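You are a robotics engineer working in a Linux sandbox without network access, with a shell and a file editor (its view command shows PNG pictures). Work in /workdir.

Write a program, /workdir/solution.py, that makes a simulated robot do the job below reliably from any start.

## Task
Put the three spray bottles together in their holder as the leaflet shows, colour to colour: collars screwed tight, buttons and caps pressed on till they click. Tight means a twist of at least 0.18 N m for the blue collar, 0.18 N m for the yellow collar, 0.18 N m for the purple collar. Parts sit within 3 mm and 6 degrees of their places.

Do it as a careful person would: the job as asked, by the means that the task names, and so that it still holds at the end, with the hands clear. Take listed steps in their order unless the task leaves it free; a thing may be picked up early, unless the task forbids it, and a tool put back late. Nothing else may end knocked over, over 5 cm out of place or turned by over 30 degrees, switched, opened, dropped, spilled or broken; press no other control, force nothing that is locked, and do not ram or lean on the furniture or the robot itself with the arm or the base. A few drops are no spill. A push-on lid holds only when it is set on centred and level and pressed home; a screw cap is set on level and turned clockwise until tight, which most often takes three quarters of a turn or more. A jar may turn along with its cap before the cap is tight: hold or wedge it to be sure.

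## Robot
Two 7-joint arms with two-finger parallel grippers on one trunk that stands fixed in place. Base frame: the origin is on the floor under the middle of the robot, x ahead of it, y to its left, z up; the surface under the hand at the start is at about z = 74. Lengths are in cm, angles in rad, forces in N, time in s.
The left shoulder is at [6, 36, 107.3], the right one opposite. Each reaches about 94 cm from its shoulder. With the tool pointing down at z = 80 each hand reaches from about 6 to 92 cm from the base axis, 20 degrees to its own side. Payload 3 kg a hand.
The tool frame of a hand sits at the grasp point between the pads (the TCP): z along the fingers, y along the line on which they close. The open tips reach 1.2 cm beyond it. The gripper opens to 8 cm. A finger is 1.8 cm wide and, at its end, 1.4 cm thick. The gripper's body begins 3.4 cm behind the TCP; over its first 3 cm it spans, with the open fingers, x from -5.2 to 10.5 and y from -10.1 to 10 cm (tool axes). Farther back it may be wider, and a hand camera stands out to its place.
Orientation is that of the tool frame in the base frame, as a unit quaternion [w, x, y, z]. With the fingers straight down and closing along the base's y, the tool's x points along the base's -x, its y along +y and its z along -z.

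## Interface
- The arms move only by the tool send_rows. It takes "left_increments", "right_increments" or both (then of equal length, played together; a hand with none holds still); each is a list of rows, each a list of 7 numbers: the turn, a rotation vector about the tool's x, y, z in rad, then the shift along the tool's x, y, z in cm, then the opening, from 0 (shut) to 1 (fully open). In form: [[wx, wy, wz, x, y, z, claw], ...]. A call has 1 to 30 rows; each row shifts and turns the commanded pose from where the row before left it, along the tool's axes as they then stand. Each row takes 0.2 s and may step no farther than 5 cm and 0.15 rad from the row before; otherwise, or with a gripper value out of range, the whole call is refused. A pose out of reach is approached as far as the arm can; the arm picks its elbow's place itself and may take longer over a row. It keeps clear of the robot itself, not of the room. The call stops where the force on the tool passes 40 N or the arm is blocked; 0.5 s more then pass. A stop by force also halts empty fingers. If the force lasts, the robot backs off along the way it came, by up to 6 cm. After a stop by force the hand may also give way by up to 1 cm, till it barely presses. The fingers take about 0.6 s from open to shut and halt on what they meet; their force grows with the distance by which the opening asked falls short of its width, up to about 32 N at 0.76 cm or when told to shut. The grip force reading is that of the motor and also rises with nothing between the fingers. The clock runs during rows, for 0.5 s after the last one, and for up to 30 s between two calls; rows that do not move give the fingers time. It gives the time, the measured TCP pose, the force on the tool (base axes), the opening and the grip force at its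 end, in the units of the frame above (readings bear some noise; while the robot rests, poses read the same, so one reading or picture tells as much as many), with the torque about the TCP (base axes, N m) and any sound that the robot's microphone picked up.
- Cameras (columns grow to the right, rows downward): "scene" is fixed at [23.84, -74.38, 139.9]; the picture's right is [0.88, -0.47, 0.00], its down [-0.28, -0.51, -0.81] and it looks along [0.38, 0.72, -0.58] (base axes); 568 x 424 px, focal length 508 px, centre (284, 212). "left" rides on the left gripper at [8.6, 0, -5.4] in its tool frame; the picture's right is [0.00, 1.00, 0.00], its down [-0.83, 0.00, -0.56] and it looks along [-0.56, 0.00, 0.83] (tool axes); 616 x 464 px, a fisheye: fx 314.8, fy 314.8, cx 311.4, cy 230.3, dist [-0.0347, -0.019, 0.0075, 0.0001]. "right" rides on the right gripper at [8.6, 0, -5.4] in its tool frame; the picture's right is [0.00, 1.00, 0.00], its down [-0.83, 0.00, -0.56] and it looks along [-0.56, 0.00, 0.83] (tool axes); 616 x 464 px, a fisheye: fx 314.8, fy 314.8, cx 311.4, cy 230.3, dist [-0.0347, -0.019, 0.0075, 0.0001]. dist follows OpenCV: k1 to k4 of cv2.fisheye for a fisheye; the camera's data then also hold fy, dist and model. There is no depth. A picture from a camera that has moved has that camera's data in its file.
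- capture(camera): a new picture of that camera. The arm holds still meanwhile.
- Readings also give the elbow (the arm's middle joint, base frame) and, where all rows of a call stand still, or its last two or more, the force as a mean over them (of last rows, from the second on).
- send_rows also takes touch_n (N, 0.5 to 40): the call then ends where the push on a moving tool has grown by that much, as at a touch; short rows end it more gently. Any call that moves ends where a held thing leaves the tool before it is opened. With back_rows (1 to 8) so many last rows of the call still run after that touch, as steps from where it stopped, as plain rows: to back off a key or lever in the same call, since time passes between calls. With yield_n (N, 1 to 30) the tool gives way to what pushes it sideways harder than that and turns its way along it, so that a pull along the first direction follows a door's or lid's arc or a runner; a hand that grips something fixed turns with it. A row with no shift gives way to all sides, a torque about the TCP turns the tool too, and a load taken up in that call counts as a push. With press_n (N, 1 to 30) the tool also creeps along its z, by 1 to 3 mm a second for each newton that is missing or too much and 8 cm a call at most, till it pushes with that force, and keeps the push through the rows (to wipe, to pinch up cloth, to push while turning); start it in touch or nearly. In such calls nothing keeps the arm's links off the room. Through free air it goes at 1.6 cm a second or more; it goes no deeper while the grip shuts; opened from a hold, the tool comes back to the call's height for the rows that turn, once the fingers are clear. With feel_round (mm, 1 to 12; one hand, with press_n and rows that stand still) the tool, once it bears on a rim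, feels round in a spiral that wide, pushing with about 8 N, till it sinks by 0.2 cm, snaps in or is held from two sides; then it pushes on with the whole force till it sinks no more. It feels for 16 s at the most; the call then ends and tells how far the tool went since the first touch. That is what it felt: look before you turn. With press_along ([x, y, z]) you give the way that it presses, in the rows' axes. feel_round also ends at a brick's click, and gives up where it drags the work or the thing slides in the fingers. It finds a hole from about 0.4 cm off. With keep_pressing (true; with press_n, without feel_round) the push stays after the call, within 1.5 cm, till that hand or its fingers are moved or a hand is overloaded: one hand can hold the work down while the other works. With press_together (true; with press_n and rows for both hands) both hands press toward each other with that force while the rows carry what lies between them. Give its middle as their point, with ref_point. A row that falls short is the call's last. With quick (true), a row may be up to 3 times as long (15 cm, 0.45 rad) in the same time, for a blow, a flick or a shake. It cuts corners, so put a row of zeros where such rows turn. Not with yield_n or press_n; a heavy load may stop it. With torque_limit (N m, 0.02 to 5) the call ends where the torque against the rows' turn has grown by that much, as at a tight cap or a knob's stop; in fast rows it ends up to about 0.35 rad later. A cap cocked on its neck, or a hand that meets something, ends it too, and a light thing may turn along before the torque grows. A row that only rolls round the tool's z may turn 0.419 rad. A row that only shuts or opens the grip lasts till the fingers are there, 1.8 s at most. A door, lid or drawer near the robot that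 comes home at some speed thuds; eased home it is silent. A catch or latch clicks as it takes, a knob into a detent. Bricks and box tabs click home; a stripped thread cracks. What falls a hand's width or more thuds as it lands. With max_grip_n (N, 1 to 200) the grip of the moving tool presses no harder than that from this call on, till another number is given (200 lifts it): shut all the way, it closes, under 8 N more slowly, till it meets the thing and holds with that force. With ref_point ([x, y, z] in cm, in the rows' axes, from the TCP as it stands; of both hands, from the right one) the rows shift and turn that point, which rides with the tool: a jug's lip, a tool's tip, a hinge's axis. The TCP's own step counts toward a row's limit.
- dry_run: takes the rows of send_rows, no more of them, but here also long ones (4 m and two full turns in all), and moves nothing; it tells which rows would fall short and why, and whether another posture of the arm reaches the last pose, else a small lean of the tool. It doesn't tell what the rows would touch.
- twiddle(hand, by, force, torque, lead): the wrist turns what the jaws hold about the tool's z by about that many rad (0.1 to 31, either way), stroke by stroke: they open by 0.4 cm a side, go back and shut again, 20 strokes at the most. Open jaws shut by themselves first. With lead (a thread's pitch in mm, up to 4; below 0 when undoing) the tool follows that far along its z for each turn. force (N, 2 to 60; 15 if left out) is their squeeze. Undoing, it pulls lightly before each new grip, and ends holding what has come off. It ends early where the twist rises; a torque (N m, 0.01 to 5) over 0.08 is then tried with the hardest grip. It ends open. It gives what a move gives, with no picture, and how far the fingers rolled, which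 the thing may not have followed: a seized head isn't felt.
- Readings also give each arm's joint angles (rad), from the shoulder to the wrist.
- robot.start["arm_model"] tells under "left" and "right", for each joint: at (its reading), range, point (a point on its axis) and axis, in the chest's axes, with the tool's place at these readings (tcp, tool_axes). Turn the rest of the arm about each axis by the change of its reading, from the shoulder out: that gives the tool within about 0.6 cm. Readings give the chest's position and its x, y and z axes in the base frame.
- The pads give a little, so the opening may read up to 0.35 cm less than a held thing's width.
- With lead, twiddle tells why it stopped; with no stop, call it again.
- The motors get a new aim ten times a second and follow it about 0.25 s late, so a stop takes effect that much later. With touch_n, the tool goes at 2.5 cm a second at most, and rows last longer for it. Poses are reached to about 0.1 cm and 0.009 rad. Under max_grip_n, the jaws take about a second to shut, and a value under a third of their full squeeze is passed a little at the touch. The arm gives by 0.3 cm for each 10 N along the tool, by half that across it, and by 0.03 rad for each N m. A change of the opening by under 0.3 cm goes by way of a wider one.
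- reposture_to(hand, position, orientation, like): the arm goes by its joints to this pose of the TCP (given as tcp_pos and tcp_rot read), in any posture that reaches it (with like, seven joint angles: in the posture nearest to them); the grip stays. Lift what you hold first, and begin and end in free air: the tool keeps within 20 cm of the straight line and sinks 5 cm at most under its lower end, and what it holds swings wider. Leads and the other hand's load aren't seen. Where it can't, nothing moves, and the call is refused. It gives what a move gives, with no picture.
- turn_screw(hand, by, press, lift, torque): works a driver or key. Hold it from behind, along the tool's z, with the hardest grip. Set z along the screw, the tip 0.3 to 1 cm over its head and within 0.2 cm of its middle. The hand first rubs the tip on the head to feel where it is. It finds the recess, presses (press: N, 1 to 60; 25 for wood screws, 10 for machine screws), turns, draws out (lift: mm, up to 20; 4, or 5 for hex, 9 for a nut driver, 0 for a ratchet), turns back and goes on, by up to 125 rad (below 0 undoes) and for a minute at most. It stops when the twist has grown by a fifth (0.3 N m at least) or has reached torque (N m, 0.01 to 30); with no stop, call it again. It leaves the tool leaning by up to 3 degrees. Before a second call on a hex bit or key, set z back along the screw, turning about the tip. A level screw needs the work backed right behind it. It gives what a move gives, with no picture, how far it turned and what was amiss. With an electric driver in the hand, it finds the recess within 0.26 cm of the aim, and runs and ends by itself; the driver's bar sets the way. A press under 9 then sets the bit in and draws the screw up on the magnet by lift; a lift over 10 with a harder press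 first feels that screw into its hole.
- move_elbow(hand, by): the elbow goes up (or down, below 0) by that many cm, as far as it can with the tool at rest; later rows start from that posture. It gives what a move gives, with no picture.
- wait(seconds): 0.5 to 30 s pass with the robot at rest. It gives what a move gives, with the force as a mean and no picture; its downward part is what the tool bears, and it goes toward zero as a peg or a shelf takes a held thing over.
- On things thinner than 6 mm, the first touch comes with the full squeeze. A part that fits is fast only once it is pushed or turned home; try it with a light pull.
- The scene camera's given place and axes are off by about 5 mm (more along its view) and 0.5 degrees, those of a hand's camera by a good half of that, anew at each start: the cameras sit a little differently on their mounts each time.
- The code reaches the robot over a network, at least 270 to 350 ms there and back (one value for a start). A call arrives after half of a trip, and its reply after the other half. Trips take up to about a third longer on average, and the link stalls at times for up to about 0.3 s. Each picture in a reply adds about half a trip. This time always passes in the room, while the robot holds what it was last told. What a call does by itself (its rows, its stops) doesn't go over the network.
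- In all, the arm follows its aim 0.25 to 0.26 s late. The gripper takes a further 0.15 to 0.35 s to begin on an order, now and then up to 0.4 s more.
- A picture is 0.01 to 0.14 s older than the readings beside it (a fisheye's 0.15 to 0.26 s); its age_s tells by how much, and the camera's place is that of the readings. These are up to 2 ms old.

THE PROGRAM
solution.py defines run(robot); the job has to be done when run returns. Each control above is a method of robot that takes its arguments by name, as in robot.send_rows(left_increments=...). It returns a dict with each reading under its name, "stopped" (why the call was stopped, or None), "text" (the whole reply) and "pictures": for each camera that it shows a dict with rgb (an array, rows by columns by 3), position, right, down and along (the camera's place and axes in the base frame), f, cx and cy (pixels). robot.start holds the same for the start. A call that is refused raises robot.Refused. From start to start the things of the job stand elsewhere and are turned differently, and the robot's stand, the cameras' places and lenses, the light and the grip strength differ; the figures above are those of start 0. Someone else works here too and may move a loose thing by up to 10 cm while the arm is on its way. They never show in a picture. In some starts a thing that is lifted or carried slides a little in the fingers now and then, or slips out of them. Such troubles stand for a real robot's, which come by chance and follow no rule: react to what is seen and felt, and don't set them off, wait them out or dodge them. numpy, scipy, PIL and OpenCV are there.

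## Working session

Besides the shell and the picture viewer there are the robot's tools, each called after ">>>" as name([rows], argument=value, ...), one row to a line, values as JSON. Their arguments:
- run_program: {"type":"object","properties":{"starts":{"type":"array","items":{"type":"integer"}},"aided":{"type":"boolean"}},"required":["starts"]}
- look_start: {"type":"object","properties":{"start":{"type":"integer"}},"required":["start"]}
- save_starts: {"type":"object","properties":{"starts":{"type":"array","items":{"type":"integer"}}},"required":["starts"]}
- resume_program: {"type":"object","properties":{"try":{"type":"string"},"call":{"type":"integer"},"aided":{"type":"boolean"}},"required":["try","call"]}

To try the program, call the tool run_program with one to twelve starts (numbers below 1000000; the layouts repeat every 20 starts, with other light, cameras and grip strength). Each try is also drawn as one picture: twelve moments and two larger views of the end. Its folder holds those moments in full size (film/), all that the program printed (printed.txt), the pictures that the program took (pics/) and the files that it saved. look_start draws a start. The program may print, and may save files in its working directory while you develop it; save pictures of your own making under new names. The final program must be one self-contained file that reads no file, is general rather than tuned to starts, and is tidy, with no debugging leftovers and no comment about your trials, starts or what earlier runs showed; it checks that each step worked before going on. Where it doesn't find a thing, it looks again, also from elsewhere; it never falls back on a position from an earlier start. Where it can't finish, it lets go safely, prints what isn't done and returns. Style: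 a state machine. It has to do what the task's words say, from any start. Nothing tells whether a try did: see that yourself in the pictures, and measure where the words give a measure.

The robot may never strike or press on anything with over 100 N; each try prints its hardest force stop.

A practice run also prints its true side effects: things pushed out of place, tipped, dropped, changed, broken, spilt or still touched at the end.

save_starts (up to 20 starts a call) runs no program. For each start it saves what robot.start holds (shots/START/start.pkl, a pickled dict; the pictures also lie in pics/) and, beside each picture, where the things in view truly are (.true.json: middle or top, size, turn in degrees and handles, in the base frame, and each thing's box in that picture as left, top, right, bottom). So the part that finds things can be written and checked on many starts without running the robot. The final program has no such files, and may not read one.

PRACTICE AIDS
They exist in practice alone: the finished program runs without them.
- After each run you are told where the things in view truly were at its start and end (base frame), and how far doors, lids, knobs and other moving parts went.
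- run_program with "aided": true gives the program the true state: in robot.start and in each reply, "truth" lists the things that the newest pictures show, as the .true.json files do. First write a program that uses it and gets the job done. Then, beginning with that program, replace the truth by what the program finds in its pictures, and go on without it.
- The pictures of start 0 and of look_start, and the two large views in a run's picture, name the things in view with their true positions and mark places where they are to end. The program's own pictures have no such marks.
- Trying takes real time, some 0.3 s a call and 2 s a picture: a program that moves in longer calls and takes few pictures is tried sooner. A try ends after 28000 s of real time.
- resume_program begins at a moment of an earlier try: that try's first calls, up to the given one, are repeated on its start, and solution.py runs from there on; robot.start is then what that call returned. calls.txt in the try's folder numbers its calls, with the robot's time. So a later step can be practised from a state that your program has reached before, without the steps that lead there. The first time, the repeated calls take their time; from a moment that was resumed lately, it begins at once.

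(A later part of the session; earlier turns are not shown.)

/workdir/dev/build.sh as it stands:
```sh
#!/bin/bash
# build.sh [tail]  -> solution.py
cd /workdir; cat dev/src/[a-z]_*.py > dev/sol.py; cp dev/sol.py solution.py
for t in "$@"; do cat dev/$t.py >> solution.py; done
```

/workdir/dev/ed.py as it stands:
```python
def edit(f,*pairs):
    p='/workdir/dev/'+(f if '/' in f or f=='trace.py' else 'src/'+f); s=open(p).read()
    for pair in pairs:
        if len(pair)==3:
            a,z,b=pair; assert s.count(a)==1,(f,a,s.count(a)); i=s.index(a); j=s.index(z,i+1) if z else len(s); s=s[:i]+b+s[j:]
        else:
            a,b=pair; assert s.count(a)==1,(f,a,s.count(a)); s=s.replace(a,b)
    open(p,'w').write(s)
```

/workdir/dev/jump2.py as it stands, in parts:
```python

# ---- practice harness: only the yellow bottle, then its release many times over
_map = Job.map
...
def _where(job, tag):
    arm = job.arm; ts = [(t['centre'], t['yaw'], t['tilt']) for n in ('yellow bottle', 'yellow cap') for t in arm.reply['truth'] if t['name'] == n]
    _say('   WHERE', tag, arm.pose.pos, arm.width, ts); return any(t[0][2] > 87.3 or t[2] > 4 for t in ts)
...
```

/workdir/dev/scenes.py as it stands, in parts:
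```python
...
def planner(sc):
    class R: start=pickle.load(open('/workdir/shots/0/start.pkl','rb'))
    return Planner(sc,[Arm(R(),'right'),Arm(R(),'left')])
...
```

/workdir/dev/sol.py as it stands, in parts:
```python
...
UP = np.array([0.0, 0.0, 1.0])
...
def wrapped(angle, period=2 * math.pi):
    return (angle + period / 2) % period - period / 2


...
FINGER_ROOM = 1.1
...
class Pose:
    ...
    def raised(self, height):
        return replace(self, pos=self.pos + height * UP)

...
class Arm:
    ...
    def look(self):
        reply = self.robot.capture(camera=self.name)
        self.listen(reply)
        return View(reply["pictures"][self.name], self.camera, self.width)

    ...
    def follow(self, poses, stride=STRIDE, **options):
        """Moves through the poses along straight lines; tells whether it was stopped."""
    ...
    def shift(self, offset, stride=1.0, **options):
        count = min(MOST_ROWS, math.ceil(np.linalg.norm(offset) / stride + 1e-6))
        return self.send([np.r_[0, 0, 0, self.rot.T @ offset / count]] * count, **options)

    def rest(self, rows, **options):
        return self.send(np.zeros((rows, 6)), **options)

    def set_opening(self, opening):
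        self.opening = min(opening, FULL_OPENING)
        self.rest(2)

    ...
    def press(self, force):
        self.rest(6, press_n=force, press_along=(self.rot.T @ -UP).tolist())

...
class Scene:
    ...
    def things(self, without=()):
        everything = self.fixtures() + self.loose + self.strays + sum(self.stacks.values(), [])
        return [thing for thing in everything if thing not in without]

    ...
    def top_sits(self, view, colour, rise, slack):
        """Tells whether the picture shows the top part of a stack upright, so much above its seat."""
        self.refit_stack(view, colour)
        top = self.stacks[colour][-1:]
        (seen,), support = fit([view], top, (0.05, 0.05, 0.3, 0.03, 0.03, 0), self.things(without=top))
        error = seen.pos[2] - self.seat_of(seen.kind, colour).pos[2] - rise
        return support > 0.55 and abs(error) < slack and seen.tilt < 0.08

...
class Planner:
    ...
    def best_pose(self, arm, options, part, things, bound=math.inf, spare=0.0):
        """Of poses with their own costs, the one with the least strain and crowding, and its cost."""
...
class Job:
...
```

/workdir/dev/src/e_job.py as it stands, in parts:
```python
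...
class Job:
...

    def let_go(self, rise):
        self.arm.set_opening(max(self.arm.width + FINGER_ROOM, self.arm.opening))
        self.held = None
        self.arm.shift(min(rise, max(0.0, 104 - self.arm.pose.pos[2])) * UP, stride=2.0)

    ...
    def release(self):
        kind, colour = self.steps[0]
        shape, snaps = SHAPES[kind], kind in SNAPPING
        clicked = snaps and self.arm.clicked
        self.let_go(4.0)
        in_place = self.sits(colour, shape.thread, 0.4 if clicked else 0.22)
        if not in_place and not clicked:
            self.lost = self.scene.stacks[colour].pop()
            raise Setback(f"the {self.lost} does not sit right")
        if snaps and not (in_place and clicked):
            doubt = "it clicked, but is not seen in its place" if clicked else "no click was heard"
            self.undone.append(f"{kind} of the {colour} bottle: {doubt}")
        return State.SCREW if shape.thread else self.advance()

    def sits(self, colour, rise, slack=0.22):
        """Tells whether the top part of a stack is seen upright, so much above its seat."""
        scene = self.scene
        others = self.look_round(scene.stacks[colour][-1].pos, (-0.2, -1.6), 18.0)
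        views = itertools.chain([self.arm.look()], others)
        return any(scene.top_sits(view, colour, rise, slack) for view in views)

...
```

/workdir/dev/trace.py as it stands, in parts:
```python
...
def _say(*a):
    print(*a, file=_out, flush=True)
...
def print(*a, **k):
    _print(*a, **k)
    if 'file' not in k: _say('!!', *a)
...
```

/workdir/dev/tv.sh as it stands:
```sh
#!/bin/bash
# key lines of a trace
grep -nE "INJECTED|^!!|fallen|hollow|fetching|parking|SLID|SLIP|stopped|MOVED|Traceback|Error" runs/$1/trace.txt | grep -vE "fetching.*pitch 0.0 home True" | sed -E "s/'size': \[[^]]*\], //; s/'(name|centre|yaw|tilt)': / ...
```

```bash
cd /workdir; cat > dev/jump3.py <<'E'

# ---- practice harness: only the yellow bottle, then its release many times over
_map = Job.map
def _map2(self):
    r = _map(self); self.steps = [s for s in self.steps if s[1] == 'yellow']; return r
Job.map = _map2
def _where(job, tag):
    arm = job.arm; ts = [(t['centre'], t['yaw'], t['tilt']) for n in ('yellow bottle', 'yellow cap') for t in arm.reply['truth'] if t['name'] == n]
    bad = any(t[2] > 1 for t in ts) or ts[0][0][2] > 79.45
    _say('   WHERE', tag, arm.pose.pos, f'{math.degrees(arm.pose.yaw):.0f}', arm.width, ts, 'STUCK' * bad); return bad
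_let_go = Job.let_go
def _let_go2(self, rise):
    if not (self.held and self.held.kind == 'cap'): return _let_go(self, rise)
    arm, rng = self.arm, np.random.default_rng(1); grip = replace(arm.pose, pos=np.r_[arm.pose.pos[:2], 87.2])
    self.held = None; arm.set_opening(4.07); count = Counter(); cure = 0
    for i in range(160):
        force = (200, 20, 200, 12)[i % 4]
        arm.follow([replace(grip, pos=grip.pos + np.r_[rng.normal(0, 0.07, 2), 0])], stride=1.0)
        arm.opening = 0.0; arm.rest(2, max_grip_n=force); arm.shift(rng.uniform(0.1, 0.3) * UP)
        _where(self, f'{i} held {force}')
        arm.set_opening(4.07)
        if _where(self, f'{i} open {force}'):
            count[force] += 1
            cure += 1
            if cure % 3 == 1:
                arm.follow([replace(arm.pose, yaw=arm.pose.yaw + 0.3)]); _where(self, 'twisted')
                arm.follow([replace(arm.pose, yaw=arm.pose.yaw - 0.3)]); bad = _where(self, 'twisted back')
            elif cure % 3 == 2:
                arm.shift(-0.7 * UP, stride=0.25, touch_n=8); bad = _where(self, 'lowered')
            else: bad = True
            if bad:
                arm.set_opening(5.5); bad = _where(self, 'wider')
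                if bad: arm.set_opening(8.0); bad = _where(self, 'widest')
                if bad: break
                arm.set_opening(4.07)
    print('trials', i + 1, 'stuck', dict(count))
    arm.set_opening(4.07); arm.shift(4 * UP, stride=2.0); _where(self, 'end')
Job.let_go = _let_go2
E
dev/build.sh trace jump3
```

```text
(no output)
```

>>> run_program(starts=[176,36], aided=true)

```text
start 176: the program ran to its end; ended at 1312 s after 830 calls; force stops 0; side effects: none; picture: runs/039_start176/film.png
truly, at the start (base frame, cm): blue bottle middle [39.1, 35.8, 78.6], turned 2.0 degrees; spray pump middle [41.8, -21.2, 80.9], turned -60.0 degrees; yellow bottle middle [47.0, 30.6, 78.6], turned 49.0 degrees; spray pump middle [44.5, -25.9, 80.9], turned -60.0 degrees; purple bottle middle [32.7, 23.5, 78.6], turned 106.0 degrees; spray pump middle [47.3, -30.7, 80.9], turned -60.0 degrees; blue collar middle [33.0, 13.4, 75.1], turned -89.0 degrees; spray button middle [39.0, -4.9, 74.7], turned 30.0 degrees; blue cap middle [64.3, -36.1, 75.8], turned -4.0 degrees; yellow collar middle [35.1, 43.7, 75.1], turned 71.0 degrees; spray button middle [37.7, 14.1, 74.7], turned -3.0 degrees; yellow cap middle [72.1, -18.2, 75.8], turned -150.0 degrees; purple collar middle [51.9, 45.1, 75.1], turned 79.0 degrees; spray button middle [33.0, 7.1, 74.7], turned 36.0 degrees; purple cap middle [58.6, -21.1, 75.8], turned 81.0 degrees; spray leaflet middle [69.7, 14.2, 87.3], turned -101.0 degrees
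truly, at the end (base frame, cm): blue bottle middle [39.1, 35.8, 78.6], turned 2.0 degrees; spray pump middle [43.8, 3.0, 81.2], turned -53.0 degrees; yellow bottle middle [43.8, 3.0, 79.4], turned 0.0 degrees; spray pump middle [44.6, -26.0, 80.9], turned -60.0 degrees; purple bottle middle [32.7, 23.5, 78.6], turned 106.0 degrees; spray pump middle [47.3, -30.8, 80.9], turned -60.0 degrees; blue collar middle [33.0, 13.4, 75.1], turned -89.0 degrees; spray button middle [67.4, -25.8, 74.7], turned 61.0 degrees; blue cap middle [64.3, -36.1, 75.8], turned -4.0 degrees; yellow collar middle [43.8, 3.0, 83.9], turned -35.0 degrees; spray button middle [37.7, 14.1, 74.7], turned -3.0 degrees; yellow cap middle [43.8, 3.0, 86.5], turned -139.0 degrees; purple collar middle [51.9, 45.1, 75.1], turned 79.0 degrees; spray button middle [43.8, 3.0, 86.6], turned 38.0 degrees; purple cap middle [58.6, -21.1, 75.8], turned 81.0 degrees; blue sock peg middle [51.4, 64.1, 78.8], turned -90.0 degrees
trials 160 stuck {}
all three bottles are put together

start 36: the program ran to its end; ended at 520 s after 249 calls; force stops 0; side effects: spray cap1 is still touched; picture: runs/039_start36/film.png
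truly, at the start (base frame, cm): blue bottle middle [39.1, 35.8, 78.6], turned 2.0 degrees; spray pump middle [41.8, -21.2, 80.9], turned -60.0 degrees; yellow bottle middle [47.0, 30.6, 78.6], turned 49.0 degrees; spray pump middle [44.5, -25.9, 80.9], turned -60.0 degrees; purple bottle middle [32.7, 23.5, 78.6], turned 106.0 degrees; spray pump middle [47.3, -30.7, 80.9], turned -60.0 degrees; blue collar middle [33.0, 13.4, 75.1], turned -89.0 degrees; spray button middle [39.0, -4.9, 74.7], turned 30.0 degrees; blue cap middle [64.3, -36.1, 75.8], turned -4.0 degrees; yellow collar middle [35.1, 43.7, 75.1], turned 71.0 degrees; spray button middle [37.7, 14.1, 74.7], turned -3.0 degrees; yellow cap middle [72.1, -18.2, 75.8], turned -150.0 degrees; purple collar middle [51.9, 45.1, 75.1], turned 79.0 degrees; spray button middle [33.0, 7.1, 74.7], turned 36.0 degrees; purple cap middle [58.6, -21.1, 75.8], turned 81.0 degrees; spray leaflet middle [69.7, 14.2, 87.3], turned -101.0 degrees
truly, at the end (base frame, cm): blue bottle middle [39.1, 35.8, 78.6], turned 2.0 degrees; spray pump middle [42.1, -49.6, 99.8], turned -100.0 degrees; yellow bottle middle [42.0, -49.6, 98.0], turned -56.0 degrees; spray pump middle [44.5, -25.9, 80.9], turned -60.0 degrees; purple bottle middle [32.7, 23.5, 78.6], turned 106.0 degrees; spray pump middle [47.3, -30.7, 80.9], turned -60.0 degrees; blue collar middle [33.0, 13.4, 75.1], turned -89.0 degrees; spray button middle [67.4, -25.8, 74.7], turned 61.0 degrees; blue cap middle [64.3, -36.1, 75.8], turned -4.0 degrees; yellow collar middle [42.1, -49.5, 102.6], turned -111.0 degrees; spray button middle [37.7, 14.1, 74.7], turned -3.0 degrees; yellow cap middle [42.1, -49.5, 105.0], turned 166.0 degrees; purple collar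 middle [51.9, 45.1, 75.1], turned 79.0 degrees; spray button middle [42.2, -49.5, 105.2], turned -18.0 degrees; purple cap middle [58.6, -21.1, 75.8], turned 81.0 degrees; pump stand middle [44.5, -25.9, 78.8], turned -60.0 degrees
trials 15 stuck {12: 1, 20: 1, 200: 1}
not done: cap of the yellow bottle: it clicked, but is not seen in its place
```

```bash
cd /workdir; grep WHERE runs/039_start36/trace.txt | cut -c1-200; echo; grep WHERE runs/039_start176/trace.txt | sed -n '1,12p;100,104p' | cut -c1-200;  grep WHERE runs/039_start176/trace.txt | grep held | awk '{print $4, $(NF-11), $(NF-10)}' | head -3
```

```text
   WHERE 0 held 200 [43.81  2.97 87.01] 56 2.96 [([43.8, 3.0, 79.5], -1.0, 0), ([43.9, 3.0, 86.5], -139.0, 0)] STUCK
   WHERE 0 open 200 [43.81  2.97 87.02] 56 4.07 [([43.8, 3.0, 79.4], -1.0, 0), ([43.8, 3.0, 86.4], -139.0, 0)] 
   WHERE 1 held 20 [43.71  3.08 87.43] 56 2.98 [([43.7, 3.1, 79.6], -1.0, 0), ([43.7, 3.1, 86.6], -139.0, 0)] STUCK
   WHERE 1 open 20 [43.72  3.08 87.42] 56 4.08 [([43.8, 3.0, 79.4], -1.0, 0), ([43.8, 3.0, 86.4], -138.0, 0)] 
   WHERE 2 held 200 [43.78  2.95 87.41] 56 2.99 [([43.8, 3.0, 79.6], -1.0, 0), ([43.8, 3.0, 86.6], -139.0, 0)] STUCK
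   WHERE 2 open 200 [43.78  2.96 87.41] 56 4.05 [([43.8, 3.0, 79.4], 0.0, 0), ([43.8, 3.0, 86.4], -138.0, 0)] 
   WHERE 3 held 12 [43.85  2.97 87.37] 56 3.0 [([43.8, 3.0, 79.6], 0.0, 0), ([43.9, 3.0, 86.6], -138.0, 0)] STUCK
   WHERE 3 open 12 [43.85  2.97 87.37] 56 4.09 [([43.8, 3.0, 79.4], 0.0, 0), ([43.8, 3.0, 86.4], -138.0, 0)] 
   WHERE 4 held 200 [43.69  2.9  87.31] 56 2.94 [([43.8, 3.0, 79.5], 0.0, 0), ([43.8, 3.0, 86.5], -138.0, 0)] STUCK
   WHERE 4 open 200 [43.7   2.9  87.31] 56 4.07 [([43.8, 3.0, 79.4], 0.0, 0), ([43.8, 3.0, 86.4], -138.0, 0)] 
   WHERE 5 held 20 [43.95  3.   87.38] 56 2.98 [([43.9, 2.9, 79.6], 0.0, 0), ([43.9, 2.9, 86.6], -138.0, 0)] STUCK
   WHERE 5 open 20 [43.94  3.   87.37] 56 4.08 [([43.8, 3.0, 79.4], 0.0, 0), ([43.8, 3.0, 86.4], -138.0, 0)] 
   WHERE 6 held 200 [43.72  3.02 87.46] 56 2.93 [([43.8, 3.0, 79.6], 0.0, 1), ([43.7, 3.0, 86.6], -138.0, 1)] STUCK
   WHERE 6 open 200 [43.71  3.02 87.49] 56 4.08 [([43.8, 3.0, 79.4], 0.0, 0), ([43.8, 3.0, 86.4], -138.0, 0)] 
   WHERE 7 held 12 [43.84  3.02 87.53] 56 3.02 [([43.8, 3.0, 79.7], 0.0, 0), ([43.8, 3.0, 86.7], -138.0, 0)] STUCK
   WHERE 7 open 12 [43.83  3.01 87.54] 56 4.1 [([43.7, 3.1, 79.7], 0.0, 2), ([43.4, 3.2, 86.7], -138.0, 2)] STUCK
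   WHERE twisted [43.79  3.01 87.54] 74 4.1 [([43.8, 3.0, 79.4], 0.0, 0), ([43.7, 3.0, 86.4], -138.0, 0)] 
   WHERE twisted back [43.81  3.07 87.51] 56 4.1 [([43.8, 3.0, 79.4], 0.0, 0), ([43.8, 3.0, 86.4], -138.0, 0)] 
   WHERE 8 held 200 [43.64  2.82 87.44] 56 2.97 [([43.8, 3.0, 79.6], 0.0, 0), ([43.8, 3.0, 86.6], -138.0, 0)] STUCK
   WHERE 8 open 200 [43.64  2.83 87.45] 56 4.07 [([43.8, 3.0, 79.4], 0.0, 0), ([43.8, 3.0, 86.4], -138.0, 0)] 
   WHERE 9 held 20 [43.76  2.9  87.54] 56 3.0 [([43.8, 2.9, 79.7], 0.0, 0), ([43.8, 2.9, 86.7], -138.0, 0)] STUCK
   WHERE 9 open 20 [43.77  2.89 87.53] 56 4.09 [([43.9, 2.9, 79.7], 0.0, 2), ([44.2, 2.7, 86.7], -138.0, 2)] STUCK
   WHERE lowered [43.84  2.94 86.83] 56 4.09 [([43.8, 3.0, 79.4], 0.0, 0), ([43.8, 3.0, 86.4], -138.0, 0)] 
   WHERE 10 held 200 [43.83  3.09 87.41] 56 2.97 [([43.8, 3.0, 79.6], 0.0, 0), ([43.8, 3.0, 86.6], -138.0, 0)] STUCK
   WHERE 10 open 200 [43.84  3.09 87.41] 56 4.1 [([43.8, 3.0, 79.4], 0.0, 0), ([43.8, 3.0, 86.4], -138.0, 0)] 
   WHERE 11 held 12 [43.78  3.08 87.44] 56 2.99 [([43.7, 2.9, 79.6], 0.0, 0), ([43.7, 2.9, 86.6], -138.0, 0)] STUCK
   WHERE 11 open 12 [43.78  3.08 87.42] 56 4.1 [([43.8, 2.9, 79.4], 0.0, 0), ([43.8, 2.9, 86.4], -138.0, 0)] 
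   WHERE 12 held 200 [43.86  2.97 87.42] 56 2.97 [([43.8, 2.9, 79.6], 0.0, 0), ([43.8, 2.9, 86.6], -138.0, 0)] STUCK
   WHERE 12 open 200 [43.86  2.97 87.42] 56 4.07 [([43.8, 2.9, 79.4], 0.0, 0), ([43.8, 3.0, 86.4], -138.0, 0)] 
   WHERE 13 held 20 [43.75  2.97 87.45] 56 2.98 [([43.8, 2.9, 79.7], 0.0, 0), ([43.7, 3.0, 86.7], -138.0, 0)] STUCK
   WHERE 13 open 20 [43.76  2.97 87.44] 56 4.07 [([43.8, 2.9, 79.4], 0.0, 0), ([43.8, 2.9, 86.4], -138.0, 0)] 
   WHERE 14 held 200 [43.81  2.97 87.53] 56 2.93 [([43.8, 3.0, 79.7], 0.0, 0), ([43.8, 3.0, 86.6], -138.0, 1)] STUCK
   WHERE 14 open 200 [43.79  2.99 87.51] 56 4.08 [([43.7, 3.1, 79.7], 0.0, 3), ([43.4, 3.3, 86.7], -138.0, 3)] STUCK
   WHERE wider [43.79  2.99 87.5 ] 56 5.44 [([43.5, 3.2, 79.8], 0.0, 6), ([42.9, 3.6, 86.8], -138.0, 6)] STUCK
   WHERE widest [43.93  2.92 87.47] 56 7.87 [([43.2, 3.4, 80.0], 1.0, 11), ([42.1, 4.1, 86.9], -137.0, 11)] STUCK
   WHERE end [43.92  3.08 91.51] 56 4.09 [([43.6, 3.2, 83.6], 0.0, 1), ([43.5, 3.3, 90.6], -138.0, 1)] STUCK

   WHERE 0 held 200 [43.7   2.89 87.06] 56 2.97 [([43.8, 3.0, 79.5], -1.0, 0), ([43.8, 3.0, 86.5], -139.0, 0)] STUCK
   WHERE 0 open 200 [43.7   2.9  87.07] 56 4.06 [([43.8, 3.0, 79.4], -1.0, 0), ([43.8, 3.0, 86.4], -139.0, 0)] 
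   WHERE 1 held 20 [43.62  3.   87.4 ] 56 2.97 [([43.8, 3.0, 79.6], -1.0, 1), ([43.7, 3.1, 86.6], -139.0, 1)] STUCK
   WHERE 1 open 20 [43.63  3.   87.39] 56 4.06 [([43.8, 3.0, 79.4], -1.0, 0), ([43.8, 3.0, 86.4], -138.0, 0)] 
   WHERE 2 held 200 [43.64  2.94 87.39] 56 2.99 [([43.8, 3.1, 79.6], -1.0, 0), ([43.7, 3.1, 86.6], -138.0, 0)] STUCK
   WHERE 2 open 200 [43.64  2.95 87.4 ] 56 4.07 [([43.8, 3.0, 79.4], -1.0, 0), ([43.8, 3.0, 86.4], -138.0, 0)] 
   WHERE 3 held 12 [43.74  2.77 87.38] 56 3.01 [([43.8, 2.9, 79.4], -1.0, 0), ([43.8, 2.9, 86.6], -138.0, 0)] 
   WHERE 3 open 12 [43.74  2.78 87.39] 56 4.09 [([43.8, 3.0, 79.4], -1.0, 0), ([43.8, 3.0, 86.5], -138.0, 0)] 
   WHERE 4 held 200 [43.7   3.   87.28] 56 2.95 [([43.7, 3.0, 79.4], 0.0, 0), ([43.7, 3.0, 86.7], -138.0, 0)] 
   WHERE 4 open 200 [43.71  3.01 87.28] 56 4.08 [([43.8, 3.0, 79.4], 0.0, 0), ([43.8, 3.0, 86.5], -138.0, 0)] 
   WHERE 5 held 20 [43.76  2.89 87.47] 56 2.99 [([43.8, 3.0, 79.4], -1.0, 0), ([43.8, 2.9, 86.7], -138.0, 0)] 
   WHERE 5 open 20 [43.76  2.89 87.46] 56 4.06 [([43.8, 3.0, 79.4], -1.0, 0), ([43.8, 3.0, 86.5], -138.0, 0)] 
   WHERE 49 open 20 [43.67  2.88 87.32] 56 4.08 [([43.8, 3.0, 79.4], 0.0, 0), ([43.8, 3.1, 86.5], -139.0, 0)] 
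   WHERE 50 held 200 [43.62  2.96 87.32] 56 3.0 [([43.7, 3.1, 79.4], 0.0, 0), ([43.7, 3.1, 86.6], -139.0, 0)] 
   WHERE 50 open 200 [43.62  2.96 87.31] 56 4.06 [([43.7, 3.1, 79.4], 0.0, 0), ([43.7, 3.1, 86.5], -139.0, 0)] 
   WHERE 51 held 12 [43.66  2.89 87.42] 56 3.0 [([43.7, 3.1, 79.4], 0.0, 0), ([43.8, 3.0, 86.7], -139.0, 0)] 
   WHERE 51 open 12 [43.66  2.89 87.41] 56 4.09 [([43.7, 3.1, 79.4], 0.0, 0), ([43.8, 3.1, 86.5], -139.0, 0)] 
200 2.97 [([43.8,
20 2.97 [([43.8,
200 2.99 [([43.8,
```

```bash
cd /workdir; cat > dev/jump3.py <<'E'

# ---- practice harness: only the yellow bottle, then its release many times over
_map = Job.map
def _map2(self):
    r = _map(self); self.steps = [s for s in self.steps if s[1] == 'yellow']; return r
Job.map = _map2
def _where(job, tag):
    arm = job.arm; ts = [(t['centre'], t['yaw'], t['tilt']) for n in ('yellow bottle', 'yellow cap') for t in arm.reply['truth'] if t['name'] == n]
    bad = any(t[2] > 1 for t in ts) or ts[0][0][2] > 79.45 or ts[1][0][2] > 86.55
    _say('   WHERE', tag, arm.pose.pos, f'rel {(math.degrees(arm.pose.yaw) - ts[1][1]) % 30:.0f}', arm.width, ts, 'STUCK' * bad); return bad
_let_go = Job.let_go
def _let_go2(self, rise):
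    if not (self.held and self.held.kind == 'cap'): return _let_go(self, rise)
    arm, rng = self.arm, np.random.default_rng(1); grip = replace(arm.pose, pos=np.r_[arm.pose.pos[:2], 87.2])
    self.held = None; arm.set_opening(4.07); count = Counter(); cure = 0
    for i in range(180):
        mode = ('hang', 'press', 'hang turned')[i % 3]
        yaw = grip.yaw + rng.uniform(-0.26, 0.26) * (mode == 'hang turned')
        arm.follow([replace(grip, yaw=yaw, pos=grip.pos + np.r_[rng.normal(0, 0.05, 2), 0])], stride=1.0)
        arm.set_opening(0.0); arm.press(6)
        if mode != 'press': arm.shift(rng.uniform(0.3, 0.5) * UP)
        arm.set_opening(4.07)
        if _where(self, f'{i} open {mode}'):
            count[mode] += 1
            cure += 1
            for k in range(cure, cure + 4):
                if k % 2:
                    arm.follow([replace(arm.pose, yaw=arm.pose.yaw + 0.25)]); name = 'twisted'
                else:
                    arm.shift(-0.7 * UP, stride=0.25); name = 'lowered'
                arm.shift(0.7 * UP)
                bad = _where(self, name); count[name, bad] += 1
                if not bad: break
            if bad: break
    print('trials', i + 1, 'stuck', dict(count))
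    arm.set_opening(4.07); arm.shift(4 * UP, stride=2.0); _where(self, 'end')
Job.let_go = _let_go2
E
dev/build.sh trace jump3
```

```text
(no output)
```

>>> run_program(starts=[36,227,176], aided=true)

```text
start 36: the program ran to its end; ended at 1854 s after 1085 calls; force stops 0; side effects: spray button2 on the floor; picture: runs/040_start36/film.png
truly, at the start (base frame, cm): blue bottle middle [39.1, 35.8, 78.6], turned 2.0 degrees; spray pump middle [41.8, -21.2, 80.9], turned -60.0 degrees; yellow bottle middle [47.0, 30.6, 78.6], turned 49.0 degrees; spray pump middle [44.5, -25.9, 80.9], turned -60.0 degrees; purple bottle middle [32.7, 23.5, 78.6], turned 106.0 degrees; spray pump middle [47.3, -30.7, 80.9], turned -60.0 degrees; blue collar middle [33.0, 13.4, 75.1], turned -89.0 degrees; spray button middle [39.0, -4.9, 74.7], turned 30.0 degrees; blue cap middle [64.3, -36.1, 75.8], turned -4.0 degrees; yellow collar middle [35.1, 43.7, 75.1], turned 71.0 degrees; spray button middle [37.7, 14.1, 74.7], turned -3.0 degrees; yellow cap middle [72.1, -18.2, 75.8], turned -150.0 degrees; purple collar middle [51.9, 45.1, 75.1], turned 79.0 degrees; spray button middle [33.0, 7.1, 74.7], turned 36.0 degrees; purple cap middle [58.6, -21.1, 75.8], turned 81.0 degrees; spray leaflet middle [69.7, 14.2, 87.3], turned -101.0 degrees
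truly, at the end (base frame, cm): blue bottle middle [39.1, 35.8, 78.6], turned 2.0 degrees; spray pump middle [41.8, -21.3, 80.9], turned -76.0 degrees; yellow bottle middle [43.8, 3.0, 79.4], turned 0.0 degrees; spray pump middle [43.8, 3.0, 81.2], turned -34.0 degrees; purple bottle middle [32.7, 23.5, 78.6], turned 106.0 degrees; spray pump middle [47.3, -30.8, 80.9], turned -60.0 degrees; blue collar middle [33.0, 13.4, 75.1], turned -89.0 degrees; spray button middle [67.5, -25.8, 74.7], turned 62.0 degrees; blue cap middle [64.3, -36.1, 75.8], turned -4.0 degrees; yellow collar middle [43.8, 3.0, 83.9], turned -55.0 degrees; spray button middle [43.8, 3.0, 86.6], turned -46.0 degrees; yellow cap middle [43.8, 3.0, 86.5], turned -136.0 degrees; purple collar middle [51.9, 45.1, 75.1], turned 79.0 degrees; purple cap middle [58.6, -21.1, 75.8], turned 81.0 degrees; pump stand middle [44.6, -26.1, 78.8], turned -60.0 degrees
seat: the pump has slid too far in the fingers
carry: the button has left the fingers
trials 180 stuck {'hang': 2, ('twisted', False): 3, ('lowered', True): 1, 'press': 2, ('lowered', False): 1}
all three bottles are put together

start 227: the program ran to its end; ended at 1742 s after 1029 calls; force stops 0; side effects: none; picture: runs/040_start227/film.png
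truly, at the start (base frame, cm): blue bottle middle [58.4, 17.3, 78.6], turned -176.0 degrees; spray pump middle [61.0, -34.8, 80.9], turned -88.0 degrees; yellow bottle middle [47.2, 9.7, 78.6], turned 9.0 degrees; spray pump middle [61.1, -40.3, 80.9], turned -88.0 degrees; purple bottle middle [59.3, -8.3, 78.6], turned 172.0 degrees; spray pump middle [61.3, -45.8, 80.9], turned -88.0 degrees; blue collar middle [30.5, -16.0, 75.1], turned -163.0 degrees; spray button middle [53.4, -14.8, 74.7], turned 115.0 degrees; blue cap middle [32.7, -23.7, 75.8], turned -132.0 degrees; yellow collar middle [27.5, -7.6, 75.1], turned 80.0 degrees; spray button middle [38.4, -18.6, 74.7], turned 124.0 degrees; yellow cap middle [44.6, -31.7, 75.8], turned 162.0 degrees; purple collar middle [33.1, 1.8, 75.1], turned 13.0 degrees; spray button middle [68.0, -47.7, 74.7], turned -81.0 degrees; purple cap middle [39.6, -44.4, 75.8], turned 151.0 degrees; pump stand middle [61.1, -40.3, 78.8], turned -88.0 degrees
truly, at the end (base frame, cm): blue bottle middle [58.4, 17.3, 78.6], turned -176.0 degrees; spray pump middle [61.0, -34.8, 80.9], turned -88.0 degrees; yellow bottle middle [43.9, -12.0, 79.4], turned 0.0 degrees; purple bottle middle [59.3, -8.3, 78.6], turned 172.0 degrees; spray pump middle [61.3, -45.8, 80.9], turned -88.0 degrees; blue collar middle [30.5, -16.0, 75.1], turned -163.0 degrees; spray button middle [43.9, -11.9, 86.6], turned -19.0 degrees; blue cap middle [32.7, -23.7, 75.8], turned -132.0 degrees; yellow collar middle [43.9, -12.0, 83.9], turned 44.0 degrees; spray button middle [44.9, 30.1, 74.7], turned 93.0 degrees; yellow cap middle [43.9, -12.0, 86.5], turned -177.0 degrees; purple collar middle [33.1, 1.8, 75.1], turned 13.0 degrees;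 spray button middle [68.0, -47.7, 74.7], turned -81.0 degrees; purple cap middle [39.6, -44.4, 75.8], turned 151.0 degrees; blue sock peg middle [51.4, 53.7, 78.8], turned -90.0 degrees; blue sock peg middle [51.4, 49.1, 78.8], turned -90.0 degrees
trials 180 stuck {'hang': 3, ('twisted', False): 3, ('lowered', False): 2, 'press': 2, ('twisted', True): 1, ('lowered', True): 1}
all three bottles are put together

start 176: the program ran to its end; ended at 1779 s after 1042 calls; force stops 0; side effects: none; picture: runs/040_start176/film.png
truly, at the start (base frame, cm): blue bottle middle [39.1, 35.8, 78.6], turned 2.0 degrees; spray pump middle [41.8, -21.2, 80.9], turned -60.0 degrees; yellow bottle middle [47.0, 30.6, 78.6], turned 49.0 degrees; spray pump middle [44.5, -25.9, 80.9], turned -60.0 degrees; purple bottle middle [32.7, 23.5, 78.6], turned 106.0 degrees; spray pump middle [47.3, -30.7, 80.9], turned -60.0 degrees; blue collar middle [33.0, 13.4, 75.1], turned -89.0 degrees; spray button middle [39.0, -4.9, 74.7], turned 30.0 degrees; blue cap middle [64.3, -36.1, 75.8], turned -4.0 degrees; yellow collar middle [35.1, 43.7, 75.1], turned 71.0 degrees; spray button middle [37.7, 14.1, 74.7], turned -3.0 degrees; yellow cap middle [72.1, -18.2, 75.8], turned -150.0 degrees; purple collar middle [51.9, 45.1, 75.1], turned 79.0 degrees; spray button middle [33.0, 7.1, 74.7], turned 36.0 degrees; purple cap middle [58.6, -21.1, 75.8], turned 81.0 degrees; spray leaflet middle [69.7, 14.2, 87.3], turned -101.0 degrees
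truly, at the end (base frame, cm): blue bottle middle [39.1, 35.8, 78.6], turned 2.0 degrees; spray pump middle [43.9, 3.1, 81.2], turned -52.0 degrees; yellow bottle middle [43.8, 3.1, 79.4], turned 0.0 degrees; spray pump middle [44.6, -26.0, 80.9], turned -60.0 degrees; purple bottle middle [32.7, 23.5, 78.6], turned 106.0 degrees; spray pump middle [47.3, -30.7, 80.9], turned -60.0 degrees; blue collar middle [33.0, 13.4, 75.1], turned -89.0 degrees; spray button middle [67.0, -25.8, 74.7], turned 128.0 degrees; blue cap middle [64.3, -36.1, 75.8], turned -4.0 degrees; yellow collar middle [43.8, 3.1, 83.9], turned -58.0 degrees; spray button middle [37.7, 14.1, 74.7], turned -3.0 degrees; yellow cap middle [43.8, 3.1, 86.5], turned -138.0 degrees; purple collar middle [51.9, 45.1, 75.1], turned 79.0 degrees; spray button middle [43.9, 3.1, 86.6], turned 38.0 degrees; purple cap middle [58.6, -21.1, 75.8], turned 81.0 degrees; blue sock peg middle [51.4, 64.1, 78.8], turned -90.0 degrees
trials 180 stuck {}
all three bottles are put together
```

```bash
cd /workdir; for r in 040_start36 040_start227; do grep WHERE runs/$r/trace.txt | grep -A1 STUCK | cut -c1-200; grep WHERE runs/$r/trace.txt | grep -n "86\.5\]" | grep -v STUCK| head -2 | cut -c1-200; done;  grep WHERE runs/040_start176/trace.txt | head -8; dev/tv.sh 040_start36 | head -30
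```

```text
   WHERE 18 open hang [43.92  3.22 87.42] rel 16 4.08 [([44.0, 2.9, 79.6], 0.0, 2), ([44.2, 2.8, 86.6], -139.0, 2)] STUCK
   WHERE twisted [43.96  3.22 88.24] rel 0 4.08 [([43.8, 2.9, 79.4], 0.0, 0), ([43.8, 2.9, 86.4], -139.0, 0)] 
--
   WHERE 39 open hang [43.89  3.19 87.32] rel 14 4.03 [([43.6, 3.1, 79.5], 0.0, 3), ([43.4, 3.3, 86.5], -138.0, 3)] STUCK
   WHERE lowered [43.93  3.27 87.29] rel 14 4.03 [([43.6, 3.1, 79.5], 0.0, 3), ([43.4, 3.3, 86.5], -138.0, 3)] STUCK
   WHERE twisted [43.92  3.21 87.97] rel 26 4.03 [([43.8, 3.0, 79.4], 0.0, 0), ([43.8, 3.0, 86.4], -135.0, 0)] 
--
   WHERE 55 open press [43.88  3.27 87.3 ] rel 11 4.08 [([43.7, 3.1, 79.5], 0.0, 3), ([43.4, 3.4, 86.5], -135.0, 3)] STUCK
   WHERE twisted [43.86  3.23 87.68] rel 23 4.08 [([43.8, 3.0, 79.4], 0.0, 0), ([43.8, 3.0, 86.4], -132.0, 0)] 
--
   WHERE 70 open press [43.95  3.21 87.34] rel 8 4.13 [([43.9, 2.9, 79.5], 0.0, 3), ([44.2, 2.8, 86.5], -132.0, 3)] STUCK
   WHERE lowered [43.89  3.11 87.03] rel 8 4.13 [([43.8, 3.1, 79.4], 0.0, 0), ([43.8, 3.1, 86.4], -132.0, 0)] 
81:   WHERE 75 open hang [43.7   3.28 87.29] rel 6 4.02 [([43.8, 3.0, 79.4], 0.0, 0), ([43.7, 3.0, 86.5], -130.0, 0)] 
82:   WHERE 76 open press [43.98  3.32 87.2 ] rel 6 4.05 [([43.8, 3.1, 79.4], 0.0, 0), ([43.8, 3.1, 86.5], -130.0, 0)] 
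   WHERE 15 open hang [ 43.72 -12.06  87.48] rel 14 4.05 [([43.6, -11.9, 79.7], 0.0, 2), ([43.4, -11.7, 86.7], 162.0, 2)] STUCK
   WHERE twisted [ 43.57 -12.05  88.15] rel 28 4.05 [([43.8, -12.0, 79.4], 0.0, 0), ([43.8, -12.0, 86.4], 162.0, 0)] 
--
   WHERE 27 open hang [ 43.66 -12.16  87.35] rel 14 4.04 [([43.7, -11.9, 79.5], 0.0, 3), ([43.4, -11.7, 86.5], 162.0, 3)] STUCK
   WHERE lowered [ 43.49 -12.17  87.38] rel 14 4.04 [([43.8, -12.0, 79.4], 0.0, 0), ([43.8, -12.0, 86.4], 162.0, 0)] 
--
   WHERE 94 open press [ 43.76 -12.04  87.29] rel 14 4.04 [([43.7, -11.9, 79.5], 0.0, 3), ([43.4, -11.7, 86.5], 162.0, 3)] STUCK
   WHERE twisted [ 43.69 -12.04  87.68] rel 26 4.04 [([43.7, -12.0, 79.6], 0.0, 3), ([43.3, -12.0, 86.5], 165.0, 3)] STUCK
   WHERE lowered [ 43.68 -12.09  87.9 ] rel 26 4.04 [([43.8, -12.0, 79.4], 0.0, 0), ([43.8, -12.0, 86.4], 165.0, 0)] 
--
   WHERE 102 open hang [ 43.64 -11.99  87.5 ] rel 10 4.1 [([43.6, -11.9, 79.7], 0.0, 3), ([43.3, -11.6, 86.7], 166.0, 3)] STUCK
   WHERE lowered [ 43.68 -11.99  87.36] rel 11 4.1 [([43.6, -11.9, 79.6], 0.0, 3), ([43.3, -11.6, 86.5], 165.0, 3)] STUCK
   WHERE twisted [ 43.62 -12.    88.15] rel 20 4.1 [([43.8, -11.9, 79.4], 0.0, 0), ([43.8, -11.9, 86.4], 171.0, 0)] 
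--
   WHERE 106 open press [ 43.81 -11.99  87.29] rel 6 4.14 [([43.7, -11.9, 79.5], 0.0, 3), ([43.4, -11.7, 86.5], 171.0, 3)] STUCK
   WHERE twisted [ 43.8  -11.97  87.68] rel 16 4.14 [([43.8, -12.0, 79.4], 0.0, 0), ([43.8, -12.0, 86.4], 175.0, 0)] 
121:   WHERE 113 open hang turned [ 43.74 -12.18  86.98] rel 16 4.09 [([43.9, -11.9, 79.4], 0.0, 0), ([43.9, -11.9, 86.5], 175.0, 0)] 
122:   WHERE 114 open hang [ 43.83 -12.01  87.44] rel 1 4.04 [([43.9, -11.9, 79.4], 0.0, 0), ([43.8, -11.9, 86.5], 175.0, 0)] 
   WHERE 0 open hang [43.88  3.03 87.1 ] rel 14 4.11 [([43.8, 3.0, 79.4], -1.0, 0), ([43.8, 3.0, 86.4], -138.0, 0)] 
   WHERE 1 open press [43.87  3.06 87.21] rel 14 4.08 [([43.8, 3.0, 79.4], -1.0, 0), ([43.8, 3.0, 86.4], -138.0, 0)] 
   WHERE 2 open hang turned [43.84  2.99 87.03] rel 11 4.09 [([43.8, 3.0, 79.4], -1.0, 0), ([43.8, 3.0, 86.4], -138.0, 0)] 
   WHERE 3 open hang [43.82  3.03 87.2 ] rel 14 4.08 [([43.8, 3.0, 79.4], -1.0, 0), ([43.8, 3.0, 86.4], -138.0, 0)] 
   WHERE 4 open press [43.86  3.04 87.22] rel 14 4.1 [([43.8, 3.0, 79.4], -1.0, 0), ([43.8, 3.0, 86.4], -138.0, 0)] 
   WHERE 5 open hang turned [43.8   3.01 87.05] rel 6 4.07 [([43.8, 3.0, 79.4], -1.0, 0), ([43.8, 3.0, 86.4], -138.0, 0)] 
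   WHERE 6 open hang [43.96  2.95 87.5 ] rel 14 4.08 [([43.8, 3.0, 79.4], -1.0, 0), ([43.8, 3.0, 86.5], -138.0, 0)] 
   WHERE 7 open press [43.81  3.06 87.23] rel 15 4.08 [([43.8, 3.0, 79.4], -1.0, 0), ([43.8, 3.0, 86.5], -139.0, 0)] 
65: parking [ 67. -26. 75.39] yaw 0.56 pitch -0.00
77: MOVED {'spray button', [67.5, -25.8, 74.7], 62.0, 0
85: fetching yellow bottle [47. 30.54 74. ] cost 0.66 left yaw -0.72 pitch 0.1 home True at [47. 30.54 80.28]
113: l75 t=178.8 n=2 p=[43.73 2.93 81.02] y=-1.57 pt=0.10 w=4.15 f=[-0.1 1. 0.4] mz=0.01 press_n=7 feel_round=3 the left tool went since the first touch: [-0.08, -0.01, -1.95] stopped in row
148:!! seat: the pump has slid too far in the fingers
150: parking None
197: fetching yellow collar [35.09 43.71 74. ] cost 1.51 left yaw 1.18 pitch 0.3 home True at [35.09 43.71 75.71]
238: twiddle 148 t=385.7 p=[43.86 2.96 84.52] y=-3.45 w=5.12 fingers rolled: 12.252 strokes: 6 stopped: the twist at the wrist rose to the torque asked for
265: l168 t=422.1 n=17 p=[42.55 3.43 90.47] y=-1.18 pt=0.00 w=0.01 f=[ 0.4 -0.5 -0.2] mz=0.02 heard: thud, thud, thud, thud stopped in row 17 (left hand): the held thing left the tool
266:!! carry: the button has left the fingers
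272: MOVED {'spray button', [57.6, -45.5, 0.7], 142.0, 93
1408:!! trials 180 stuck {'hang': 2, ('twisted', False): 3, ('lowered', True): 1, 'press': 2, ('lowered', False): 1}
1418:!! all three bottles are put together
```

```bash
cd /workdir; cp -r dev/src dev/src_v7; cat > /tmp/e.py <<'E'
import sys; sys.path.insert(0,'/workdir/dev')
from ed import edit
edit('e_job.py',
('''    def let_go(self, rise):
        self.arm.set_opening(max(self.arm.width + FINGER_ROOM, self.arm.opening))
        self.held = None
        self.arm.shift(''','''    def open_fingers(self):
        self.arm.set_opening(max(self.arm.width + FINGER_ROOM, self.arm.opening))
        self.held = None

    def let_go(self, rise):
        self.open_fingers()
        self.arm.shift('''),
('''        self.let_go(4.0)
        in_place = self.sits(''','''        start = self.arm.pose
        self.open_fingers()
        if snaps:
            self.wipe_off(colour)
        self.arm.follow([start.raised(4.0)], stride=2.0)
        in_place = self.sits('''),
('''    def sits(self, colour''','''    def wipe_off(self, colour):
        """A part may cling to an open finger: twists the hand free, till the part is seen to stay behind."""
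        arm, scene, start = self.arm, self.scene, self.arm.pose
        for angle in (0.3, 0.5, 0.2, 0.4):
            options = [(replace(start, yaw=start.yaw + turn), 0.0) for turn in (-angle, angle)]
            twisted, _ = self.planner.best_pose(arm, options, scene.stacks[colour][-1], scene.things())
            arm.follow([start, twisted or start, start.raised(1.3)], stride=1.0)
            if scene.top_sits(arm.look(), colour, 0.0, 0.4):
                break

    def sits(self, colour'''))
E
python3 /tmp/e.py; cat > dev/jump4.py <<'E'

# ---- practice harness: only the yellow bottle, then its release many times over
_map = Job.map
def _map2(self):
    r = _map(self); self.steps = [s for s in self.steps if s[1] == 'yellow']; return r
Job.map = _map2
def _where(job, tag):
    arm = job.arm; ts = [(t['centre'], t['yaw'], t['tilt']) for n in ('yellow bottle', 'yellow cap') for t in arm.reply['truth'] if t['name'] == n]
    bad = any(t[2] > 1 for t in ts) or ts[0][0][2] > 79.45 or ts[1][0][2] > 86.55
    _say('   WHERE', tag, arm.pose.pos, f'rel {(math.degrees(arm.pose.yaw) - ts[1][1]) % 30:.0f}', arm.width, ts, 'STUCK' * bad); return bad, ts[1][1]
_wipe = Job.wipe_off
def _wipe2(self, colour):
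    if self.steps[0][0] != 'cap': return _wipe(self, colour)
    arm, rng = self.arm, np.random.default_rng(1); grip = replace(arm.pose, pos=np.r_[arm.pose.pos[:2], 87.35])
    count = Counter()
    for i in range(300):
        stuck, yaw = _where(self, f'{i} open')
        if stuck or i < 3:
            n = len(_LOG); _wipe(self, colour); bad, yaw = _where(self, 'wiped'); count[stuck, len(_LOG) - n, bad] += 1
            if bad: break
        turn = wrapped(math.radians(yaw + 13) - grip.yaw, math.pi / 6)
        arm.follow([replace(grip, yaw=grip.yaw + turn, pos=grip.pos + np.r_[rng.normal(0, 0.07, 2), 0])], stride=1.0)
        arm.set_opening(0.0); arm.press(6); self.open_fingers()
    print('trials', i + 1, '(stuck, looks, still stuck)', dict(count)); _wipe(self, colour)
Job.wipe_off = _wipe2
E
dev/build.sh trace jump4
```

```text
(no output)
```

>>> run_program(starts=[36,227], aided=true)

```text
start 36: the program ran to its end; ended at 2426 s after 1382 calls; force stops 0; side effects: none; picture: runs/041_start36/film.png
truly, at the start (base frame, cm): blue bottle middle [39.1, 35.8, 78.6], turned 2.0 degrees; spray pump middle [41.8, -21.2, 80.9], turned -60.0 degrees; yellow bottle middle [47.0, 30.6, 78.6], turned 49.0 degrees; spray pump middle [44.5, -25.9, 80.9], turned -60.0 degrees; purple bottle middle [32.7, 23.5, 78.6], turned 106.0 degrees; spray pump middle [47.3, -30.7, 80.9], turned -60.0 degrees; blue collar middle [33.0, 13.4, 75.1], turned -89.0 degrees; spray button middle [39.0, -4.9, 74.7], turned 30.0 degrees; blue cap middle [64.3, -36.1, 75.8], turned -4.0 degrees; yellow collar middle [35.1, 43.7, 75.1], turned 71.0 degrees; spray button middle [37.7, 14.1, 74.7], turned -3.0 degrees; yellow cap middle [72.1, -18.2, 75.8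], turned -150.0 degrees; purple collar middle [51.9, 45.1, 75.1], turned 79.0 degrees; spray button middle [33.0, 7.1, 74.7], turned 36.0 degrees; purple cap middle [58.6, -21.1, 75.8], turned 81.0 degrees; spray leaflet middle [69.7, 14.2, 87.3], turned -101.0 degrees
truly, at the end (base frame, cm): blue bottle middle [39.1, 35.8, 78.6], turned 2.0 degrees; spray pump middle [43.8, 3.1, 81.2], turned -45.0 degrees; yellow bottle middle [43.8, 3.0, 79.4], turned -1.0 degrees; spray pump middle [44.6, -26.0, 80.9], turned -60.0 degrees; purple bottle middle [32.7, 23.5, 78.6], turned 106.0 degrees; spray pump middle [47.3, -30.7, 80.9], turned -60.0 degrees; blue collar middle [33.0, 13.4, 75.1], turned -89.0 degrees; spray button middle [67.5, -25.7, 74.7], turned 62.0 degrees; blue cap middle [64.3, -36.1, 75.8], turned -4.0 degrees; yellow collar middle [43.8, 3.0, 83.9], turned -57.0 degrees; spray button middle [37.7, 14.1, 74.7], turned -3.0 degrees; yellow cap middle [43.8, 3.0, 86.4], turned -148.0 degrees; purple collar middle [51.9, 45.1, 75.1], turned 79.0 degrees; spray button middle [43.8, 3.1, 86.6], turned 37.0 degrees; purple cap middle [58.6, -21.1, 75.8], turned 81.0 degrees; pump stand middle [44.6, -26.0, 78.8], turned -60.0 degrees
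trials 300 (stuck, looks, still stuck) {(False, 1, False): 3}
all three bottles are put together

start 227: the program ran to its end; ended at 2566 s after 1461 calls; force stops 0; side effects: none; picture: runs/041_start227/film.png
truly, at the start (base frame, cm): blue bottle middle [58.4, 17.3, 78.6], turned -176.0 degrees; spray pump middle [61.0, -34.8, 80.9], turned -88.0 degrees; yellow bottle middle [47.2, 9.7, 78.6], turned 9.0 degrees; spray pump middle [61.1, -40.3, 80.9], turned -88.0 degrees; purple bottle middle [59.3, -8.3, 78.6], turned 172.0 degrees; spray pump middle [61.3, -45.8, 80.9], turned -88.0 degrees; blue collar middle [30.5, -16.0, 75.1], turned -163.0 degrees; spray button middle [53.4, -14.8, 74.7], turned 115.0 degrees; blue cap middle [32.7, -23.7, 75.8], turned -132.0 degrees; yellow collar middle [27.5, -7.6, 75.1], turned 80.0 degrees; spray button middle [38.4, -18.6, 74.7], turned 124.0 degrees; yellow cap middle [44.6, -31.7, 75.8], turned 162.0 degrees; purple collar middle [33.1, 1.8, 75.1], turned 13.0 degrees; spray button middle [68.0, -47.7, 74.7], turned -81.0 degrees; purple cap middle [39.6, -44.4, 75.8], turned 151.0 degrees; pump stand middle [61.1, -40.3, 78.8], turned -88.0 degrees
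truly, at the end (base frame, cm): blue bottle middle [58.4, 17.3, 78.6], turned -176.0 degrees; spray pump middle [61.0, -34.8, 80.9], turned -88.0 degrees; yellow bottle middle [43.8, -12.0, 79.4], turned 0.0 degrees; purple bottle middle [59.3, -8.3, 78.6], turned 172.0 degrees; spray pump middle [61.3, -45.8, 80.9], turned -88.0 degrees; blue collar middle [30.5, -16.0, 75.1], turned -163.0 degrees; spray button middle [48.4, -6.3, 74.7], turned 154.0 degrees; blue cap middle [32.7, -23.7, 75.8], turned -132.0 degrees; yellow collar middle [43.8, -12.0, 83.9], turned 101.0 degrees; spray button middle [43.0, 30.2, 74.7], turned 115.0 degrees; yellow cap middle [43.8, -12.0, 86.4], turned 153.0 degrees; purple collar middle [33.1, 1.8, 75.1], turned 13.0 degrees; purple cap middle [39.6, -44.4, 75.8], turned 151.0 degrees; blue sock peg middle [51.4, 53.7, 78.8], turned -90.0 degrees; blue sock peg middle [51.4, 49.1, 78.8], turned -90.0 degrees; yellow sock peg middle [51.4, 58.3, 78.8], turned -90.0 degrees
release: the button does not sit right
trials 300 (stuck, looks, still stuck) {(False, 1, False): 3, (True, 1, False): 3}
all three bottles are put together
```

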